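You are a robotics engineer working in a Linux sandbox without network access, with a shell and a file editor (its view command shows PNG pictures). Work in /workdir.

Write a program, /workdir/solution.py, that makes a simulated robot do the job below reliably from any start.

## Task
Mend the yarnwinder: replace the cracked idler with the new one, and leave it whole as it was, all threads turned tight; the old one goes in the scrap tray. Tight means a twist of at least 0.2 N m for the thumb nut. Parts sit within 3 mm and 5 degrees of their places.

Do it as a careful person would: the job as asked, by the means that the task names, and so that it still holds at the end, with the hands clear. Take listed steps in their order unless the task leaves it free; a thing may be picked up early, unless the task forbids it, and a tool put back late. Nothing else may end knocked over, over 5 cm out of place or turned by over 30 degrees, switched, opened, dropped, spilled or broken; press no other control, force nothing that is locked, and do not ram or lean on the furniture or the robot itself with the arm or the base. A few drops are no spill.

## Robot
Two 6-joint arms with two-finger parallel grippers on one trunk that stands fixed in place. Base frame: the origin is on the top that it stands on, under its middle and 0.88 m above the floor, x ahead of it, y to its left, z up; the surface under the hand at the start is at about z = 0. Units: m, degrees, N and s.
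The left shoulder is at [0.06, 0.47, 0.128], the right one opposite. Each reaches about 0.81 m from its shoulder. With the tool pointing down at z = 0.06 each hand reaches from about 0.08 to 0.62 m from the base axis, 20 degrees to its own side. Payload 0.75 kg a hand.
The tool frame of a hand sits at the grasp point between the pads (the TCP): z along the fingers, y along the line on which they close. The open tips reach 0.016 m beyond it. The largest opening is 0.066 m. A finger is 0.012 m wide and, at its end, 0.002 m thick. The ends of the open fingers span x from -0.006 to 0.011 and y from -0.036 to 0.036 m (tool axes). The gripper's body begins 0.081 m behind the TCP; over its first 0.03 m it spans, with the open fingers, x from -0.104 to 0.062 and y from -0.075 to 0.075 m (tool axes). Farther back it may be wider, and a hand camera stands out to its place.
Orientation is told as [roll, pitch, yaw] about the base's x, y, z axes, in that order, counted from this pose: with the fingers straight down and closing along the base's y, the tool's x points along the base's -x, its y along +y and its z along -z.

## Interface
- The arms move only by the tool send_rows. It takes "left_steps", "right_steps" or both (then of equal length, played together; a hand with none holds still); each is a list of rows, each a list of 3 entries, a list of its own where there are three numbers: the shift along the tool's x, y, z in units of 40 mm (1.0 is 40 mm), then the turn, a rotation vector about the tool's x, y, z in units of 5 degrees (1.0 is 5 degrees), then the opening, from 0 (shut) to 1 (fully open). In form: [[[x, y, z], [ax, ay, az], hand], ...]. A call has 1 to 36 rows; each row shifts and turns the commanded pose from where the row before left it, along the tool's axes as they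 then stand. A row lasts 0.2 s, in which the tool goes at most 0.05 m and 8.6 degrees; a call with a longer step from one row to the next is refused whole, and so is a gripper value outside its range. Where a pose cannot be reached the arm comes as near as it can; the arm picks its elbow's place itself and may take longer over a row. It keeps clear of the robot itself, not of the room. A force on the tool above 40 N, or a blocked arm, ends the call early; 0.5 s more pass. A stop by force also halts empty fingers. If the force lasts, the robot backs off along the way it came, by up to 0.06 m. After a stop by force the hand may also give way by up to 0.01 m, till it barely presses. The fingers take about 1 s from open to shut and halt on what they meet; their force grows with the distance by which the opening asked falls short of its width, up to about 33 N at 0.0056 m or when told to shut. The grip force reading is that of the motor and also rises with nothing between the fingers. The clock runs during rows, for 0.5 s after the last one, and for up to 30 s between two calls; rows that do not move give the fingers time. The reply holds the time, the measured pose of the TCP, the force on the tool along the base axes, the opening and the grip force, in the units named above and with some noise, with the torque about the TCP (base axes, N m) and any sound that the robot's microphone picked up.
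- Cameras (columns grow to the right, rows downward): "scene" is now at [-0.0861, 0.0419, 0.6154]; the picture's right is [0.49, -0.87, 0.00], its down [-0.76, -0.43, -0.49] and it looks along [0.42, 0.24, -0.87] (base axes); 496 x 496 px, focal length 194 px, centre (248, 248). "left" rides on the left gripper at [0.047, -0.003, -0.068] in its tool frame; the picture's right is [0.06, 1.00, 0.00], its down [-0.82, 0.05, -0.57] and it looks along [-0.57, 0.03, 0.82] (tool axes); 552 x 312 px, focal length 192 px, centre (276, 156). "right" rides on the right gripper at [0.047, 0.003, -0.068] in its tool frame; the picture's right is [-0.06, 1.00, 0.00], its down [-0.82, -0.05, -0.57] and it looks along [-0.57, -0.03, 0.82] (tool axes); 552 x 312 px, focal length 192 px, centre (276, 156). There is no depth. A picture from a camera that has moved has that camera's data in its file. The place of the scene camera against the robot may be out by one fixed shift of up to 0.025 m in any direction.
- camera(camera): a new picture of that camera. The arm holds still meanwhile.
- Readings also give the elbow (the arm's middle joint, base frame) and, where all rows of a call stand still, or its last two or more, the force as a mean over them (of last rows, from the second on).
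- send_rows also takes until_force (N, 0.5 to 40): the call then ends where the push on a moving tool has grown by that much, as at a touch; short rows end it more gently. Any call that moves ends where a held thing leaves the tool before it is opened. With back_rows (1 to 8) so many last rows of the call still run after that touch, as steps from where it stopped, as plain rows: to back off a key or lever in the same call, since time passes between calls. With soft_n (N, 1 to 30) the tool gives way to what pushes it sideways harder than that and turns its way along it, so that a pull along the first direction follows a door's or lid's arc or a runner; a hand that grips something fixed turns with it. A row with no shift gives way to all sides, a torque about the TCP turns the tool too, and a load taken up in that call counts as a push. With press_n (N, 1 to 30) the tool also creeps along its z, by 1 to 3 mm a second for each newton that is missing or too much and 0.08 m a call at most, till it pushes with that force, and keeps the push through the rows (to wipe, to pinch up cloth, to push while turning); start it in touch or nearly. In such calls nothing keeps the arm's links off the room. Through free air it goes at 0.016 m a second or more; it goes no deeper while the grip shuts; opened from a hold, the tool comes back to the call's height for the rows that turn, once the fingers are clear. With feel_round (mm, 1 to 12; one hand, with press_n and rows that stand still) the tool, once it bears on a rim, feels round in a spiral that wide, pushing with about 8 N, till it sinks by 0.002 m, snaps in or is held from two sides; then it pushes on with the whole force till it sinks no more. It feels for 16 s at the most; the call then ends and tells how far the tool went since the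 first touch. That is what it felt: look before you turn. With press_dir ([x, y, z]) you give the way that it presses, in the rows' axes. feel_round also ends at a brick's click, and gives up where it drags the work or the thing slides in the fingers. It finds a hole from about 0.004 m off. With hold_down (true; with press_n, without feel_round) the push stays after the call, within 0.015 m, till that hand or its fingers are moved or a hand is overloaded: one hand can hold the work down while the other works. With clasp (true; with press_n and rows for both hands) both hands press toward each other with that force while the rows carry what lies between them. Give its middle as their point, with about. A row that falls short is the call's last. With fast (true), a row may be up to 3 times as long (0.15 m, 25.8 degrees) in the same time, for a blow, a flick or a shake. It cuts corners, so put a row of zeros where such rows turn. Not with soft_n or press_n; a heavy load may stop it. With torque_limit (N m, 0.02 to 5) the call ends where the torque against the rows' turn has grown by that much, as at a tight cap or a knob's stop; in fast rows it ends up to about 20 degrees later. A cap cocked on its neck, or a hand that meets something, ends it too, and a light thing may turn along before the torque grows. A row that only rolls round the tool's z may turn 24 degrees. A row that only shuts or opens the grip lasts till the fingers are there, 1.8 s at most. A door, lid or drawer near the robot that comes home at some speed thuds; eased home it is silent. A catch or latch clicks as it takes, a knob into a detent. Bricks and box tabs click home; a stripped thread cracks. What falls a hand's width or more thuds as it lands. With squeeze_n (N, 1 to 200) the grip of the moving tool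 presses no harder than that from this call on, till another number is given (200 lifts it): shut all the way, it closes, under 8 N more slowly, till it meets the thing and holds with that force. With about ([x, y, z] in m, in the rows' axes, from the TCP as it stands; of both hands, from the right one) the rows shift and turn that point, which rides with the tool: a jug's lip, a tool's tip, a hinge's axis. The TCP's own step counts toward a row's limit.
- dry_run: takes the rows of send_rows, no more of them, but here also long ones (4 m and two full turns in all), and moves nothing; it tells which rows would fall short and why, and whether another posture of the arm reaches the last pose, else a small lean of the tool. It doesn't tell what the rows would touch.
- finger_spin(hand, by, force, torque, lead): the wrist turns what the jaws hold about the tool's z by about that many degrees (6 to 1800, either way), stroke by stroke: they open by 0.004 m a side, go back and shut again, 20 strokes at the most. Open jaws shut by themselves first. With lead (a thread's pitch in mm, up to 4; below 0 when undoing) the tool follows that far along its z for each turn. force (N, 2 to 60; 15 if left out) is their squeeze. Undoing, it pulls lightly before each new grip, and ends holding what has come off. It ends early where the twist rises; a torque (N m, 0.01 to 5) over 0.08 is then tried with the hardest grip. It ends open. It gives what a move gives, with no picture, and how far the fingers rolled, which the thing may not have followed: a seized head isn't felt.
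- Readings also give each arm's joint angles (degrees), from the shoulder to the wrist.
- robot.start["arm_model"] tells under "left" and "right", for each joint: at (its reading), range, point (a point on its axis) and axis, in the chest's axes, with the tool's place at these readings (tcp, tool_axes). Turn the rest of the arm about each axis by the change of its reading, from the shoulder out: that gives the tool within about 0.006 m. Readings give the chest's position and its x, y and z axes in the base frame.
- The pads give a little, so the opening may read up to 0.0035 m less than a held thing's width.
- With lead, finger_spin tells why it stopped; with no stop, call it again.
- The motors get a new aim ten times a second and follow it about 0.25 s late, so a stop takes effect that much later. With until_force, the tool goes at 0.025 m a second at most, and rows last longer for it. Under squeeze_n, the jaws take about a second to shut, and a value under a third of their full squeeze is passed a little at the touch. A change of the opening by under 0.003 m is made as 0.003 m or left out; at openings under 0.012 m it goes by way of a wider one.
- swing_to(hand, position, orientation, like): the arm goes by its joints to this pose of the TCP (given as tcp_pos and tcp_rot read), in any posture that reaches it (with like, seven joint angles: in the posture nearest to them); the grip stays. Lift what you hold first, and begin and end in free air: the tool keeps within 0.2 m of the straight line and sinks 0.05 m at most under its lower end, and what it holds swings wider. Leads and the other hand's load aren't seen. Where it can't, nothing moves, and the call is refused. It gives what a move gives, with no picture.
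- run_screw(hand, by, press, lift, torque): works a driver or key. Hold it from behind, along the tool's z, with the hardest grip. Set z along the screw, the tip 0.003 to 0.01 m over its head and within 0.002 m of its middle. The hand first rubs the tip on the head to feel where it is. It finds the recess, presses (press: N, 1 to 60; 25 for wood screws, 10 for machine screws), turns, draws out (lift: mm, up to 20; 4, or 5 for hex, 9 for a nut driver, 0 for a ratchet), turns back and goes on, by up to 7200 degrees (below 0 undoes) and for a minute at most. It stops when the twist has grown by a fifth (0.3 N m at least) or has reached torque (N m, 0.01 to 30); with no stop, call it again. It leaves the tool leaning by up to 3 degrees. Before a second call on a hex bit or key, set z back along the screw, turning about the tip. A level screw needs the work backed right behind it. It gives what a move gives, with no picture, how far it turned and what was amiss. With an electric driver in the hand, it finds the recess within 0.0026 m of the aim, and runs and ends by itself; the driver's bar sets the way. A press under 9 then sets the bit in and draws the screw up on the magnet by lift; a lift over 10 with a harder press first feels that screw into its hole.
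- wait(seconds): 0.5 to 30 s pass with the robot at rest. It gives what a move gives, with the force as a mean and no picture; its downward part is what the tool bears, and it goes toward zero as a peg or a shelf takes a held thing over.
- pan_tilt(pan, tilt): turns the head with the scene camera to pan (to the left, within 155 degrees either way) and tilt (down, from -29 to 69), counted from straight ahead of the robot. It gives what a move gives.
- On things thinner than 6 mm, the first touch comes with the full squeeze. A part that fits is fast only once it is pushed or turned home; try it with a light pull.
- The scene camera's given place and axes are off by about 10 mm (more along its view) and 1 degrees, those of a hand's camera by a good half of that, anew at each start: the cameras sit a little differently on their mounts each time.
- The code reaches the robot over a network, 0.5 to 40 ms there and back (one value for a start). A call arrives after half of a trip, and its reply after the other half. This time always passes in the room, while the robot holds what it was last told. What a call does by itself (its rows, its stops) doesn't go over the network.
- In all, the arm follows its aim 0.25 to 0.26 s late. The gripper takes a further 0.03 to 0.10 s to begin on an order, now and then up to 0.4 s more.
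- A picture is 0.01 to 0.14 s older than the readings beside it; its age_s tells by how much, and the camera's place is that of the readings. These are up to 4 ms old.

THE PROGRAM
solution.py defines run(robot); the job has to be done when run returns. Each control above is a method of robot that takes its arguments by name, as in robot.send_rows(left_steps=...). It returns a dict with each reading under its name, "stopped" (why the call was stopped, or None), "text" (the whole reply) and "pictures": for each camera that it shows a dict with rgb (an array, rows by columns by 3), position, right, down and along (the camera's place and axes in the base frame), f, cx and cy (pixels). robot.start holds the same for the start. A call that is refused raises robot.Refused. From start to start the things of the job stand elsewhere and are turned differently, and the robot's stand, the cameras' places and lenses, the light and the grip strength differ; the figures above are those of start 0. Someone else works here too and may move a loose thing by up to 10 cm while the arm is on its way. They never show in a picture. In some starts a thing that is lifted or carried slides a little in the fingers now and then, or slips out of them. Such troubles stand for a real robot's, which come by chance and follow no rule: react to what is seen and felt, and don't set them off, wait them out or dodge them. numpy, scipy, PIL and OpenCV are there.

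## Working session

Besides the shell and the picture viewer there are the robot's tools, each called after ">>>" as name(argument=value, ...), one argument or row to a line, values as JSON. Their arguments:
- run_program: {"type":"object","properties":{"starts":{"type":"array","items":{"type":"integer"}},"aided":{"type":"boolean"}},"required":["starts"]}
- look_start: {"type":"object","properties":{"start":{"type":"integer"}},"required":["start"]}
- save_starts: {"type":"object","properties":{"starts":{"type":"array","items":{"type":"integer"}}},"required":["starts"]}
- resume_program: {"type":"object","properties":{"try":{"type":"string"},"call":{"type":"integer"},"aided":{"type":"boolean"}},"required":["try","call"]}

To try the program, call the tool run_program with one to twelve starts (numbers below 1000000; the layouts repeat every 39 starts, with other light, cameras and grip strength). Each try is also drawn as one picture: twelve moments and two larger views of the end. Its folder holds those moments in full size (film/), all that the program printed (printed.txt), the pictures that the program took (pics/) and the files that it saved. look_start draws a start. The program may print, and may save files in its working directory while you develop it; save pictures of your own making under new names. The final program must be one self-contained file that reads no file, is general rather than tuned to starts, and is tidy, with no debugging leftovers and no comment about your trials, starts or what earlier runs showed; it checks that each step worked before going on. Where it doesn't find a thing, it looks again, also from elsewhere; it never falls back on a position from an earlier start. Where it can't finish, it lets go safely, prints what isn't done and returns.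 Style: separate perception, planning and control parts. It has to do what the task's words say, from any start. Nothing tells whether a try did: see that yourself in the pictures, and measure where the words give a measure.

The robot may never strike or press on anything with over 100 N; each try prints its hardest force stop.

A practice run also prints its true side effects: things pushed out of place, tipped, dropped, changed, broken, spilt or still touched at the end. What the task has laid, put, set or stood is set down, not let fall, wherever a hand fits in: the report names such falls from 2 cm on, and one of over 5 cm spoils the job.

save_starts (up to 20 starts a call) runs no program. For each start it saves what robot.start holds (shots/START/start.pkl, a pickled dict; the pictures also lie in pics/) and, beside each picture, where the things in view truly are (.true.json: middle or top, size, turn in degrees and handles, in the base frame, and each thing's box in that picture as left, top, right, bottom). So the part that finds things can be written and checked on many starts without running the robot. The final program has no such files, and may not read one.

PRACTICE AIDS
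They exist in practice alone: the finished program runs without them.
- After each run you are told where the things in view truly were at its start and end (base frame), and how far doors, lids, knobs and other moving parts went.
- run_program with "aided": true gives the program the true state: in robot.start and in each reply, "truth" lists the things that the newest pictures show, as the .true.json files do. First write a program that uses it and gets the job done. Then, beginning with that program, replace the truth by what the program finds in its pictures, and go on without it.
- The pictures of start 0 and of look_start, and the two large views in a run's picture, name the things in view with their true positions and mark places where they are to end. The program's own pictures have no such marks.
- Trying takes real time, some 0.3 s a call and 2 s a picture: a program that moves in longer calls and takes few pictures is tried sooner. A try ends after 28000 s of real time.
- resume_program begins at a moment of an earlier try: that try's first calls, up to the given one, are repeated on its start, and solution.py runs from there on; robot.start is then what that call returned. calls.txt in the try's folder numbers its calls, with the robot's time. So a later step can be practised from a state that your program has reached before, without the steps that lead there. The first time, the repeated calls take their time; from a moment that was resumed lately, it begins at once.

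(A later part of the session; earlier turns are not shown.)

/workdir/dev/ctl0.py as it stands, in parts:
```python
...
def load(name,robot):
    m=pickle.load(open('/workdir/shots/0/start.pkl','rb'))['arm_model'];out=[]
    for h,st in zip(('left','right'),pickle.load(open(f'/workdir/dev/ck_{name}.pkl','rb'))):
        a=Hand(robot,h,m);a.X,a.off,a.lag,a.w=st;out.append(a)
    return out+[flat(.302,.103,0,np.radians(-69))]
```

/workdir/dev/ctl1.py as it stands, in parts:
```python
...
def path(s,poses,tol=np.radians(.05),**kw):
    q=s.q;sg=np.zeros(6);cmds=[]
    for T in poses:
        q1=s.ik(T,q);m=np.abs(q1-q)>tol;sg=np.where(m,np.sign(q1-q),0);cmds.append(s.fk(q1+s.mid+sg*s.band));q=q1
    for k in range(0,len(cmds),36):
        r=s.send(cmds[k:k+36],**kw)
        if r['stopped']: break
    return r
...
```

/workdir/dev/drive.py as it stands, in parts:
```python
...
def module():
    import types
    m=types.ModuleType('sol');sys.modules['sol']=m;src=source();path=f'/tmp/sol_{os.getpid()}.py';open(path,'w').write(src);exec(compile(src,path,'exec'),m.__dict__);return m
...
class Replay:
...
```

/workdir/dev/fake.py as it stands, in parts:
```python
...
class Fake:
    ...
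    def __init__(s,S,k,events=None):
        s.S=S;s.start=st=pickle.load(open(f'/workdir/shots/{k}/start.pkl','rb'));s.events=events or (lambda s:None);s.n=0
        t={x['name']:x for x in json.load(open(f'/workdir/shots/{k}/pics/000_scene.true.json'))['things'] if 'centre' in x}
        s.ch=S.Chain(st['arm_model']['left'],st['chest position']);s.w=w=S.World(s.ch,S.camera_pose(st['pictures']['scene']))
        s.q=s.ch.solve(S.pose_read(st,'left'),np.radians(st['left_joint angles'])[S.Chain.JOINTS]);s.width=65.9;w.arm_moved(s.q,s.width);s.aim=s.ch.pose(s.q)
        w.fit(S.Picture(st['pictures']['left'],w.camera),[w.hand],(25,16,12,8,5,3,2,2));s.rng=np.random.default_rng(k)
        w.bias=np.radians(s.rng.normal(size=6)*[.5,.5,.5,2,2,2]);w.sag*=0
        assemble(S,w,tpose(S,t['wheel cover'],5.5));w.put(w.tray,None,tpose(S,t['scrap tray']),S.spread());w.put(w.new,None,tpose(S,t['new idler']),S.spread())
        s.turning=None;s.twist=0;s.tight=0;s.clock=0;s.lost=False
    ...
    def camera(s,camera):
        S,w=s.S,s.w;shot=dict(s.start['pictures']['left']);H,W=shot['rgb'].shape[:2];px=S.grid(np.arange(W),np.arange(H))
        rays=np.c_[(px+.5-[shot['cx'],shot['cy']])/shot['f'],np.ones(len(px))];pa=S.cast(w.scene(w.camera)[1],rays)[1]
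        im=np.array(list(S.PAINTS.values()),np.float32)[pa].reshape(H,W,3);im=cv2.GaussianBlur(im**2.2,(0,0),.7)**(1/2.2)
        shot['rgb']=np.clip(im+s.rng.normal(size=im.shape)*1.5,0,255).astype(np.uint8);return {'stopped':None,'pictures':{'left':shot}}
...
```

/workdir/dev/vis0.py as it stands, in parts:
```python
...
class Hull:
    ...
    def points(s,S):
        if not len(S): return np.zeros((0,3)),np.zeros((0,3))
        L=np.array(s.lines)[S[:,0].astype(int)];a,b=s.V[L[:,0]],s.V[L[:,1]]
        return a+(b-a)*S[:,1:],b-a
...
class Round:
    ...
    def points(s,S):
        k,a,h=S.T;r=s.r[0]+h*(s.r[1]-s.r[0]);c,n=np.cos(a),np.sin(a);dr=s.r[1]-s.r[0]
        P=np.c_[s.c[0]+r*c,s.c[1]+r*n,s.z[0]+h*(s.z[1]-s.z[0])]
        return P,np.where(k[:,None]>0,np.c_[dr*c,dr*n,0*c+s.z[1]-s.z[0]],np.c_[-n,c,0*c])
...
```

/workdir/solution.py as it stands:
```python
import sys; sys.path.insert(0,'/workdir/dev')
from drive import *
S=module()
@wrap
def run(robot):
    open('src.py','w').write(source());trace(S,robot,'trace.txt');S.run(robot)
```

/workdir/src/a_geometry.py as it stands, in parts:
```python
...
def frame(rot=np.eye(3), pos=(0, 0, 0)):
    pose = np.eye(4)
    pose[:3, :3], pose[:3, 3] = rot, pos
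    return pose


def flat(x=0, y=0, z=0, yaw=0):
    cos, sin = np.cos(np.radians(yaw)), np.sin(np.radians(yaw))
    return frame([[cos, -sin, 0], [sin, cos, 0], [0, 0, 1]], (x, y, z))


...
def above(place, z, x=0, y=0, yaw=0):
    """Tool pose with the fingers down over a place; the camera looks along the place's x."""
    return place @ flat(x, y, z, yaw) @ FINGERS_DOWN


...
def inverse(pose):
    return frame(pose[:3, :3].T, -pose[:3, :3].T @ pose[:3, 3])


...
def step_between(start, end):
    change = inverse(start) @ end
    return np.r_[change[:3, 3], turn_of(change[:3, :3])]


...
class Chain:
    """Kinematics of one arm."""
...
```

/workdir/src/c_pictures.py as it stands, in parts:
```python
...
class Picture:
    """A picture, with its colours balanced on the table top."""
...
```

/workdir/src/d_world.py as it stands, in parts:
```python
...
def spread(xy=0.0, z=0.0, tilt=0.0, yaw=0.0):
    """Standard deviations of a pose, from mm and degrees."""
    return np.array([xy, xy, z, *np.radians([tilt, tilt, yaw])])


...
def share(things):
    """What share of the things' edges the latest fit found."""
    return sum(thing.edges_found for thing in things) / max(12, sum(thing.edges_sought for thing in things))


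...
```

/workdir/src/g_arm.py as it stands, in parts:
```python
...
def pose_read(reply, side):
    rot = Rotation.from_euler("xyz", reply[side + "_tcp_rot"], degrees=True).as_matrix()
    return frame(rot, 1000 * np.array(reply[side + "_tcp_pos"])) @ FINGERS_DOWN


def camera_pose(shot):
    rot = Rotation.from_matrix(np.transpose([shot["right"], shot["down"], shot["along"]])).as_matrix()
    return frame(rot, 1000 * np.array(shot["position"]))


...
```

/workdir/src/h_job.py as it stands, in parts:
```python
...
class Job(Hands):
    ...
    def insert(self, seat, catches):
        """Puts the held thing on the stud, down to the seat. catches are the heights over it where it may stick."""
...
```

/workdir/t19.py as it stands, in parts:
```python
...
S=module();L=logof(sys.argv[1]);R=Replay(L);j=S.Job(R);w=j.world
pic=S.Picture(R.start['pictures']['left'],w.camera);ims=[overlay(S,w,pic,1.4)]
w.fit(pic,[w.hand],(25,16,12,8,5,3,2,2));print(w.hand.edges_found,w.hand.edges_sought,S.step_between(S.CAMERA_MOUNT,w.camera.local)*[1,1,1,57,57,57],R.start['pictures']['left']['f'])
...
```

>>> save_starts(
  starts=[139,140,141,142,143,144,145,146,147,148,149,150,151,152,153,154,155,156,157,158],
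)

```text
shots/139: start.pkl, pics/000_scene.true.json, pics/000_right.true.json, pics/000_left.true.json
shots/140: start.pkl, pics/000_scene.true.json, pics/000_right.true.json, pics/000_left.true.json
shots/141: start.pkl, pics/000_scene.true.json, pics/000_right.true.json, pics/000_left.true.json
shots/142: start.pkl, pics/000_scene.true.json, pics/000_right.true.json, pics/000_left.true.json
shots/143: start.pkl, pics/000_scene.true.json, pics/000_right.true.json, pics/000_left.true.json
shots/144: start.pkl, pics/000_scene.true.json, pics/000_right.true.json, pics/000_left.true.json
shots/145: start.pkl, pics/000_scene.true.json, pics/000_right.true.json, pics/000_left.true.json
shots/146: start.pkl, pics/000_scene.true.json, pics/000_right.true.json, pics/000_left.true.json
shots/147: start.pkl, pics/000_scene.true.json, pics/000_right.true.json, pics/000_left.true.json
shots/148: start.pkl, pics/000_scene.true.json, pics/000_right.true.json, pics/000_left.true.json
shots/149: start.pkl, pics/000_scene.true.json, pics/000_right.true.json, pics/000_left.true.json
shots/150: start.pkl, pics/000_scene.true.json, pics/000_right.true.json, pics/000_left.true.json
shots/151: start.pkl, pics/000_scene.true.json, pics/000_right.true.json, pics/000_left.true.json
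shots/152: start.pkl, pics/000_scene.true.json, pics/000_right.true.json, pics/000_left.true.json
shots/153: start.pkl, pics/000_scene.true.json, pics/000_right.true.json, pics/000_left.true.json
shots/154: start.pkl, pics/000_scene.true.json, pics/000_right.true.json, pics/000_left.true.json
shots/155: start.pkl, pics/000_scene.true.json, pics/000_right.true.json, pics/000_left.true.json
shots/156: start.pkl, pics/000_scene.true.json, pics/000_right.true.json, pics/000_left.true.json
shots/157: start.pkl, pics/000_scene.true.json, pics/000_right.true.json, pics/000_left.true.json
shots/158: start.pkl, pics/000_scene.true.json, pics/000_right.true.json, pics/000_left.true.json
```

>>> save_starts(
  starts=[159,160,161,162,163,164,165,166,167,168,169,170,171,172,173,174,175,176,177,72],
)

```text
shots/159: start.pkl, pics/000_scene.true.json, pics/000_right.true.json, pics/000_left.true.json
shots/160: start.pkl, pics/000_scene.true.json, pics/000_right.true.json, pics/000_left.true.json
shots/161: start.pkl, pics/000_scene.true.json, pics/000_right.true.json, pics/000_left.true.json
shots/162: start.pkl, pics/000_scene.true.json, pics/000_right.true.json, pics/000_left.true.json
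shots/163: start.pkl, pics/000_scene.true.json, pics/000_right.true.json, pics/000_left.true.json
shots/164: start.pkl, pics/000_scene.true.json, pics/000_right.true.json, pics/000_left.true.json
shots/165: start.pkl, pics/000_scene.true.json, pics/000_right.true.json, pics/000_left.true.json
shots/166: start.pkl, pics/000_scene.true.json, pics/000_right.true.json, pics/000_left.true.json
shots/167: start.pkl, pics/000_scene.true.json, pics/000_right.true.json, pics/000_left.true.json
shots/168: start.pkl, pics/000_scene.true.json, pics/000_right.true.json, pics/000_left.true.json
shots/169: start.pkl, pics/000_scene.true.json, pics/000_right.true.json, pics/000_left.true.json
shots/170: start.pkl, pics/000_scene.true.json, pics/000_right.true.json, pics/000_left.true.json
shots/171: start.pkl, pics/000_scene.true.json, pics/000_right.true.json, pics/000_left.true.json
shots/172: start.pkl, pics/000_scene.true.json, pics/000_right.true.json, pics/000_left.true.json
shots/173: start.pkl, pics/000_scene.true.json, pics/000_right.true.json, pics/000_left.true.json
shots/174: start.pkl, pics/000_scene.true.json, pics/000_right.true.json, pics/000_left.true.json
shots/175: start.pkl, pics/000_scene.true.json, pics/000_right.true.json, pics/000_left.true.json
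shots/176: start.pkl, pics/000_scene.true.json, pics/000_right.true.json, pics/000_left.true.json
shots/177: start.pkl, pics/000_scene.true.json, pics/000_right.true.json, pics/000_left.true.json
shots/72: start.pkl, pics/000_scene.true.json, pics/000_right.true.json, pics/000_left.true.json
```

```bash
cd /workdir && ls shots | wc -l && cat > t20.py <<'EOF'
import sys; sys.path.insert(0,'dev')
from drive import *
import itertools
S=module();out=[]
for k in sorted(map(int,os.listdir('shots'))):
    st=pickle.load(open(f'shots/{k}/start.pkl','rb'));R=Replay([('start',{},st)]);j=S.Job(R);w=j.world
    given=S.inverse(S.pose_read(st,'left'))@S.camera_pose(st['pictures']['left'])
    pic=S.Picture(st['pictures']['left'],w.camera);res=[]
    for off in sorted(itertools.product((0,-7,7),repeat=3),key=np.linalg.norm):
        w.put(w.camera,w.hand,S.CAMERA_MOUNT@S.flat(*off),S.spread(5,5,.5,.5))
        w.fit(pic,[w.hand],(25,16,12,8,5,3,2,2));res.append((S.share([w.hand]),S.step_between(S.CAMERA_MOUNT,w.camera.local)*[1,1,1,57.3,57.3,57.3]))
        if res[-1][0]>.7: break
    out.append(np.r_[k,len(res),res[0][0],res[-1][0],res[-1][1],S.step_between(S.CAMERA_MOUNT,given)*[1,1,1,57.3,57.3,57.3]])
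    if len(res)>1 or res[0][0]<.8: print(k,[round(r[0],2) for r in res],res[-1][1])
out=np.array(out);print(out[:,2:].mean(0),out[:,2:].std(0),np.abs(out[:,2:]).max(0),sep='\n')
EOF
OMP_NUM_THREADS=1 python3 t20.py
```

```text
120
7 [np.float64(0.77)] [ 2.33 -1.35 -2.72  0.41  0.13  0.48]
14 [np.float64(0.78)] [ 6.52  0.67  1.29  0.57  0.21 -0.32]
17 [np.float64(0.74)] [ 7.71 -4.59 -6.09  0.28  0.41  0.73]
21 [np.float64(0.76)] [-8.53  0.2  -1.88  0.16  0.15 -0.8 ]
70 [np.float64(0.3), np.float64(0.33), np.float64(0.96)] [ 5.53  7.91  7.45 -0.16  0.02  0.6 ]
102 [np.float64(0.78)] [-1.18  0.18 18.87 -0.31 -0.    0.45]
104 [np.float64(0.8)] [ 1.63 -5.29  3.83  0.03  0.34 -0.16]
106 [np.float64(0.76)] [ 7.9   6.36  3.62 -0.09  0.15 -0.21]
110 [np.float64(0.77)] [-5.93 -2.59  7.49  0.03  0.64  0.01]
115 [np.float64(0.75)] [-10.4    1.08  -0.63   0.64   0.12   0.32]
135 [np.float64(0.75)] [ 0.64  3.23 -1.23 -0.06  0.54 -0.17]
138 [np.float64(0.79)] [ 4.71 -2.48  0.96  0.21  0.08 -0.09]
151 [np.float64(0.77)] [ 6.44 -1.97 11.3  -0.14  0.88  0.12]
159 [np.float64(0.79)] [ 3.07 -3.78  9.57 -0.14  0.42 -0.39]
160 [np.float64(0.57), np.float64(0.44), np.float64(0.9)] [ 7.41  2.86 11.87 -0.33  0.35 -0.42]
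163 [np.float64(0.79)] [-2.21 -3.75  8.23  0.09  0.13  0.1 ]
166 [np.float64(0.77)] [ 2.09 -0.39  6.7   0.33 -0.01 -0.78]
168 [np.float64(0.8)] [-4.21  1.82 -8.1  -0.04 -0.03 -0.39]
175 [np.float64(0.6), np.float64(0.59), np.float64(0.94)] [ 1.36  0.08 23.75  0.64  0.1   0.03]
176 [np.float64(0.28), np.float64(0.34), np.float64(0.89)] [-8.86  6.49  8.63  0.08  0.41 -0.34]
[ 0.83  0.85 -0.15  0.36  1.72  0.02  0.18  0.    0.33  1.3   0.75 -0.04 -0.    0.  ]
[0.09 0.04 3.94 3.71 6.71 0.27 0.24 0.34 0.52 0.55 0.77 0.06 0.05 0.05]
[ 0.96  0.96 10.4  11.39 23.75  0.65  0.88  1.    1.3   2.61  8.35  0.21  0.17  0.19]
```

```bash
cd /workdir && cat > /tmp/c.py <<'EOF'
import sys; sys.path.insert(0,'dev')
from drive import *
S=module()
for k in sorted(map(int,os.listdir('shots'))):
    st=pickle.load(open(f'shots/{k}/start.pkl','rb'))
    given=S.inverse(S.pose_read(st,'left'))@S.camera_pose(st['pictures']['left'])
    d=S.step_between(S.CAMERA_MOUNT,given)*[1,1,1,57.3,57.3,57.3]
    if k<6 or np.abs(d[:3]-[.3,1.3,.7]).max()>1.5: print(k,d,st['left_tcp_pos'],st['left_tcp_rot'],st['pictures']['left']['f'],st['pictures']['left']['rgb'].shape)
EOF
python3 /tmp/c.py
```

```text
0 [-0.15  1.48  1.03  0.   -0.    0.  ] [0.3548, 0.3725, 0.2692] [0.2, 0.5, -0.1] 192.2 (312, 552, 3)
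1 [ 0.7   1.84  0.93 -0.03  0.05  0.  ] [0.367, 0.4308, 0.2693] [0.1, 0.5, 0.0] 192.2 (312, 552, 3)
2 [-0.6   1.02  8.35 -0.06  0.06 -0.03] [0.3396, 0.2451, 0.2688] [0.4, 0.5, 0.0] 192.2 (312, 552, 3)
3 [ 1.04  1.42  0.88 -0.01 -0.02 -0.01] [0.3236, 0.3844, 0.3321] [0.1, 0.5, -0.1] 192.2 (312, 552, 3)
4 [ 0.06  0.94  0.83 -0.01  0.07 -0.  ] [0.2532, 0.389, 0.3564] [0.2, 0.3, 0.0] 192.2 (312, 552, 3)
5 [ 1.05  1.71  0.85 -0.   -0.04  0.01] [0.2724, 0.4098, 0.3241] [0.2, 0.4, -0.1] 192.2 (312, 552, 3)
70 [-0.17 -2.61  0.41 -0.02  0.04 -0.1 ] [0.3172, 0.4937, 0.3064] [0.1, 0.5, 0.0] 192.2 (312, 552, 3)
```

```bash
cd /workdir && cat > /tmp/c.py <<'EOF'
import json,os,numpy as np
np.set_printoptions(precision=0,suppress=True,linewidth=200)
D={}
for k in sorted(map(int,os.listdir('shots'))):
    t={x['name']:x for x in json.load(open(f'shots/{k}/pics/000_scene.true.json'))['things'] if 'centre' in x}
    D.setdefault(k%39,[]).append((k,*[np.array(t[n]['centre'][:2])*1000 for n in ('new idler','scrap tray','thumb nut')]))
for l,v in sorted(D.items()):
    print(l,[x[0] for x in v],*v[0][1:],'r',round(np.linalg.norm(v[0][1]-(60,470))),'same' if all(np.abs(x[1]-v[0][1]).max()<1 for x in v) else [x[1] for x in v])
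EOF
python3 /tmp/c.py; cat runs/036_start14/solution.py | head -50; cat runs/036_start14/printed.txt | head -40
```

```text
import sys; sys.path.insert(0,'/workdir/dev')
from drive import *
S=module()
def run(robot):
    st=robot.start;ch=S.Chain(st['arm_model']['left'],st['chest position']);P=S.pose_read(st,'left');sh=ch.points[0,:2]
    def test(goal):
        mid=goal.copy();mid[2,3]=250
        rows=[];a=P
        for g in (mid,goal):
            s=S.step_between(a,g);rows.append([(s[:3]/40).tolist(),(np.degrees(s[3:])/5).tolist(),1.]);a=g
        return 'every row' in robot.dry_run(left_steps=rows)['text']
    turns=(-120,-90,-60,-45,-30,-20,-10,0,10,20,30,45,60,90,120);print(turns)
    for bearing,z,lean in ((-40,18,0),(-10,18,0),(-70,18,0),(-40,60,0),(-40,120,0),(-40,180,0),(-40,18,25)):
        out=[]
        for turn in turns if lean==0 else (0,):
            lo,hi=60,260
            while hi-lo>5:
                r=(lo+hi)/2
                xy=sh+r*np.array([np.cos(np.radians(bearing)),np.sin(np.radians(bearing))])
                base=S.flat(*xy,z,bearing)@S.frame(S.Rotation.from_euler('y',lean,degrees=True).as_matrix())
                if test(S.above(base,0,yaw=turn)): hi=r
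                else: lo=r
            out.append(round(hi))
        print(bearing,z,lean,out)
(-120, -90, -60, -45, -30, -20, -10, 0, 10, 20, 30, 45, 60, 90, 120)
-40 18 0 [182, 176, 185, 176, 157, 148, 138, 135, 144, 154, 163, 176, 182, 176, 182]
-10 18 0 [172, 176, 176, 172, 163, 154, 144, 138, 141, 151, 160, 166, 172, 172, 179]
-70 18 0 [260, 169, 166, 163, 160, 151, 141, 135, 141, 151, 163, 172, 172, 169, 166]
-40 60 0 [169, 166, 166, 157, 141, 135, 129, 126, 132, 138, 148, 160, 169, 166, 163]
-40 120 0 [88, 98, 98, 94, 85, 82, 76, 66, 72, 79, 85, 91, 94, 101, 94]
-40 180 0 [63, 63, 63, 63, 63, 63, 63, 63, 63, 63, 63, 63, 63, 63, 63]
-40 18 25 [126]Traceback (most recent call last):
  File "/tmp/c.py", line 6, in <module>
    D.setdefault(k%39,[]).append((k,*[np.array(t[n]['centre'][:2])*1000 for n in ('new idler','scrap tray','thumb nut')]))
                                               ~^^^
KeyError: 'thumb nut'
```

```bash
cd /workdir && sed -i "s/('new idler','scrap tray','thumb nut')/('new idler','scrap tray','wheel cover')/" /tmp/c.py && python3 /tmp/c.py; ls runs/037_start72/pics | tail -12; tail -32 runs/037_start72/calls.txt | tr '\n' ';'
```

```text
0 [0, 39, 117, 156] [215. 280.] [348. 327.] [300. 108.] r 245 same
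1 [1, 118, 157] [248. 335.] [361. 297.] [252. 109.] r 231 same
2 [2, 119, 158] [221. 226.] [341. 211.] [307.  30.] r 292 [array([221., 226.]), array([221., 227.]), array([221., 227.])]
3 [3, 120, 159] [231. 377.] [356. 270.] [179. 185.] r 195 same
4 [4, 121, 160] [225. 334.] [350. 309.] [221. 156.] r 214 same
5 [5, 122, 161] [219. 310.] [332. 344.] [137. 151.] r 226 same
6 [6, 123, 162] [237. 339.] [353. 350.] [206.  84.] r 220 same
7 [7, 124, 163] [208. 311.] [339. 328.] [304. 117.] r 217 same
8 [8, 125, 164] [218. 314.] [341. 352.] [230. 123.] r 222 same
9 [9, 126, 165] [233. 330.] [350. 268.] [173.  84.] r 223 same
10 [10, 127, 166] [203. 290.] [334. 334.] [214.  85.] r 230 same
11 [11, 128, 167] [212. 275.] [343. 209.] [281.  27.] r 247 same
12 [12, 129, 168] [243. 298.] [351. 269.] [177. 106.] r 251 same
13 [13, 130, 169] [220. 290.] [351. 316.] [181.  83.] r 241 same
14 [14, 131, 170] [223. 306.] [360. 270.] [157. 114.] r 231 same
15 [15, 132, 171] [205. 258.] [320. 259.] [196.  92.] r 257 same
16 [16, 133, 172] [212. 341.] [355. 310.] [153. 146.] r 199 same
17 [17, 134, 173] [225. 294.] [323. 354.] [266. 125.] r 241 same
18 [18, 135, 174] [208. 271.] [322. 258.] [237.  55.] r 248 same
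19 [19, 136, 175] [211. 285.] [369. 307.] [205.  94.] r 239 same
20 [20, 137, 176] [212. 335.] [349. 303.] [318. 119.] r 203 same
21 [21, 138, 177] [220. 377.] [337. 341.] [233. 139.] r 185 same
22 [22, 100, 139] [226. 284.] [333. 278.] [210.  23.] r 249 same
23 [23, 101, 140] [230. 270.] [354. 280.] [162.  84.] r 262 same
24 [24, 102, 141] [213. 318.] [320. 318.] [250. 116.] r 216 same
25 [25, 103, 142] [237. 367.] [344. 354.] [154. 136.] r 205 same
26 [26, 104, 143] [228. 333.] [333. 299.] [270.  75.] r 217 same
27 [27, 105, 144] [208. 344.] [359. 341.] [294.  78.] r 194 same
28 [28, 106, 145] [242. 300.] [363. 257.] [132. 117.] r 249 same
29 [29, 107, 146] [211. 262.] [337. 271.] [290.  60.] r 257 same
30 [30, 108, 147] [263. 330.] [354. 313.] [158.  71.] r 247 same
31 [31, 70, 109, 148] [260. 282.] [359. 303.] [171. 115.] r 274 same
32 [32, 110, 149] [212. 336.] [355. 315.] [281. 127.] r 203 same
33 [33, 72, 111, 150] [152. 367.] [304. 362.] [233. 154.] r 138 same
34 [34, 112, 151] [225. 287.] [342. 270.] [166.  82.] r 246 same
35 [35, 113, 152] [219. 290.] [365. 256.] [278.  57.] r 240 same
36 [36, 114, 153] [239. 221.] [347. 232.] [208.  26.] r 307 same
37 [37, 115, 154] [228. 296.] [375. 303.] [221. 122.] r 242 same
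38 [38, 116, 155] [198. 301.] [345. 307.] [304. 109.] r 218 same
194_left.json
194_left.png
201_left.json
201_left.png
206_left.json
206_left.png
212_left.json
212_left.png
217_left.json
217_left.png
222_left.json
222_left.png
164 380.5 s send_rows;165 380.5 s camera;166 381.4 s send_rows;167 382.2 s send_rows;168 382.9 s send_rows;169 383.6 s send_rows;170 384.9 s send_rows;171 386.9 s send_rows;172 386.9 s camera;173 388.4 s send_rows;174 390.7 s send_rows;175 392.0 s send_rows;176 393.9 s send_rows;177 393.9 s camera;178 395.4 s send_rows;179 397.8 s send_rows;180 399.1 s send_rows;181 401.0 s send_rows;182 401.0 s camera;183 402.6 s send_rows;184 404.9 s send_rows;185 406.2 s send_rows;186 408.1 s send_rows;187 408.2 s camera;188 409.7 s send_rows;189 412.0 s send_rows;190 413.4 s send_rows;191 415.3 s send_rows;192 415.3 s camera;193 416.9 s send_rows;194 419.2 s send_rows;195 424.2 s send_rows;
```

View /workdir/runs/037_start72/film.png

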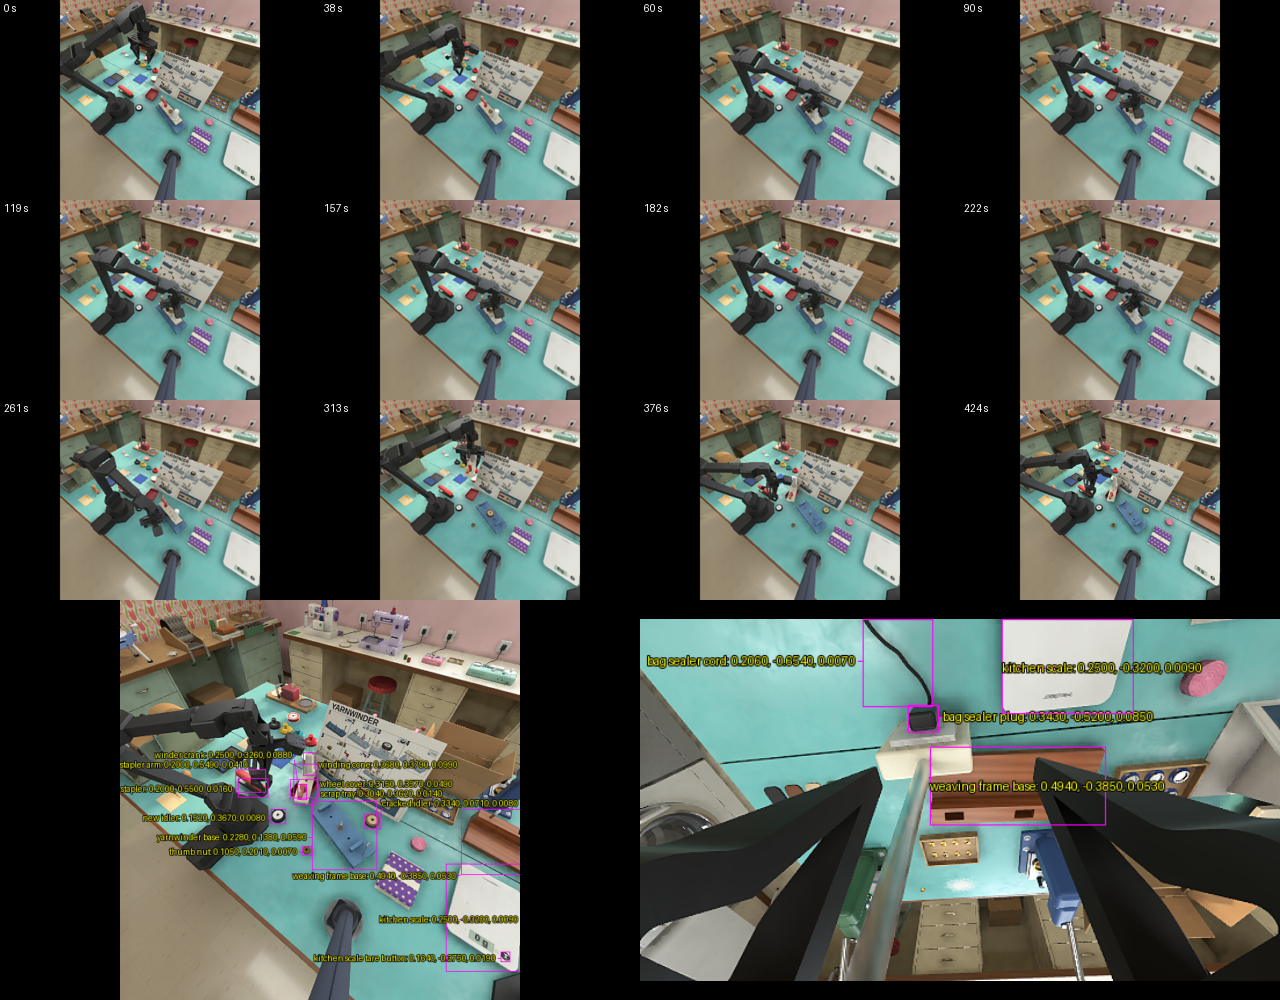

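```bash
cd /workdir && cat > solution.py <<'EOF'
import sys; sys.path.insert(0,'/workdir/dev')
from drive import *
S=module()
def run(robot):
    st=robot.start;ch=S.Chain(st['arm_model']['left'],st['chest position']);P=S.pose_read(st,'left');sh=ch.points[0,:2]
    print([j for j in st['arm_model']['left']['range']],ch.points.round())
    def text(goal):
        mid=goal@S.flat(z=-120)
        rows=[];a=P
        for g in (mid,goal):
            s=S.step_between(a,g);rows.append([(s[:3]/40).tolist(),(np.degrees(s[3:])/5).tolist(),1.]);a=g
        return robot.dry_run(left_steps=rows)['text']
    def goal(r,bearing,z,lean,turn):
        xy=sh+r*np.array([np.cos(np.radians(bearing)),np.sin(np.radians(bearing))])
        return S.above(S.flat(*xy,z,bearing+turn)@S.frame(S.Rotation.from_euler('y',lean,degrees=True).as_matrix()),0)
    for bearing,z,turn in ((-48,20,0),(-48,30,0),(-48,20,20),(-48,20,-20),(-48,20,45),(-20,20,0),(-75,20,0)):
        out=[]
        for lean in (0,10,15,20,25,30,40):
            lo,hi=60,200
            while hi-lo>3:
                r=(lo+hi)/2
                if 'every row' in text(goal(r,bearing,z,lean,turn)): hi=r
                else: lo=r
            out.append(round(hi))
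            if (bearing,z,turn)==(-48,20,0) and lean in(0,20,40): print(lean,text(goal(lo-3,bearing,z,lean,turn))[:420])
        print(bearing,z,turn,out)
EOF
```

```text
(no output)
```

>>> run_program(
  starts=[72],
  aided=true,
)

```text
start 72: the program ran to its end; ended at 3 s after 297 calls; force stops 0; side effects: none; picture: runs/043_start72/film.png
truly, at the start (base frame, m): yarnwinder base middle [0.227, 0.139, 0.059], turned -111.0 degrees; new idler middle [0.152, 0.367, 0.008], turned -80.0 degrees; wheel cover middle [0.233, 0.154, 0.051], turned -111.0 degrees; thumb nut middle [0.231, 0.149, 0.062], turned -111.0 degrees; winder crank middle [0.259, 0.222, 0.087], turned -111.0 degrees; winding cone middle [0.214, 0.105, 0.099], turned -111.0 degrees; scrap tray top [0.304, 0.362, 0.004], turned -175.0 degrees; bag sealer plug middle [0.343, -0.52, 0.085], turned -90.0 degrees; scrap tray middle [0.304, 0.362, 0.014], turned -175.0 degrees; kitchen scale tare button middle [0.164, -0.375, 0.019], slid to -0.0 (shut 0.0, open 0.002); stapler arm middle [0.2, 0.549, 0.041], turned to -0.0 degrees (shut 0.0, open 9.0); kitchen scale middle [0.25, -0.32, 0.009], turned -90.0 degrees; yarnwinder leaflet middle [0.48, 0.195, 0.133], turned -90.0 degrees; stapler middle [0.2, 0.55, 0.016], turned -90.0 degrees; paste pot middle [0.46, 0.45, 0.015], turned -90.0 degrees; weaving frame base middle [0.494, -0.385, 0.053], turned -94.0 degrees
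truly, at the end (base frame, m): yarnwinder base middle [0.227, 0.139, 0.059], turned -111.0 degrees; new idler middle [0.152, 0.367, 0.008], turned -80.0 degrees; wheel cover middle [0.233, 0.154, 0.051], turned -111.0 degrees; thumb nut middle [0.231, 0.149, 0.062], turned -111.0 degrees; winder crank middle [0.259, 0.222, 0.087], turned -111.0 degrees; winding cone middle [0.214, 0.105, 0.099], turned -111.0 degrees; scrap tray top [0.304, 0.362, 0.004], turned -175.0 degrees; bag sealer plug middle [0.343, -0.52, 0.085], turned -90.0 degrees; scrap tray middle [0.304, 0.362, 0.014], turned -175.0 degrees; kitchen scale tare button middle [0.164, -0.375, 0.019], slid to -0.0 (shut 0.0, open 0.002); stapler arm middle [0.2, 0.549, 0.041], turned to -0.0 degrees (shut 0.0, open 9.0); kitchen scale middle [0.25, -0.32, 0.009], turned -90.0 degrees; yarnwinder leaflet middle [0.48, 0.195, 0.133], turned -90.0 degrees; stapler middle [0.2, 0.55, 0.016], turned -90.0 degrees; paste pot middle [0.46, 0.45, 0.015], turned -90.0 degrees; weaving frame base middle [0.494, -0.385, 0.053], turned -94.0 degrees
truly, parts that move: kitchen scale tare button slides from 0 (shut) to 2 (open) mm: -0 at the start, -0 to -0 on the way, -0 at the end; stapler arm turns from 0 (shut) to 9 (open) degrees: -0 at the start, -0 to -0 on the way, -0 at the end
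[[-175.0, 175.0], [-104.0, 70.0], [0.0, 0.0], [2.0, 178.0], [-175.0, 175.0], [-105.0, 126.0], [-175.0, 175.0]] [[ 60. 470.  80.]
 [ 60. 470. 128.]
 [ 20. 487. 431.]
 [191. 413. 501.]
 [277. 376. 536.]
 [277. 376. 432.]]
0 left hand would fall short: row 2 (row 2: the arm would meet the robot's body; short by 0.02 m and 0.0 degrees; no clear posture reaches the last pose from here; it does with the tool turned by [1.0, 15.0, 0.0] degrees about the base axes)
20 left hand would fall short: row 2 (row 2: the arm would meet the robot's body; short by 0.032 m and 0.0 degrees; no clear posture reaches the last pose from here; it does with the tool turned by [2.0, 29.0, 7.0] degrees about the base axes)
40 left hand would fall short: row 2 (row 2: the arm would meet the robot's body; short by 0.029 m and 0.0 degrees; no clear posture reaches the last pose from here)
-48 20 0 [137, 128, 123, 119, 119, 117, 115]
-48 30 0 [137, 126, 121, 121, 121, 121, 121]
-48 20 20 [154, 143, 139, 132, 132, 130, 130]
-48 20 -20 [143, 132, 128, 123, 123, 121, 119]
-48 20 45 [176, 167, 163, 158, 154, 150, 148]
-20 20 0 [137, 128, 121, 119, 119, 117, 117]
-75 20 0 [132, 123, 119, 115, 115, 112, 110]
```

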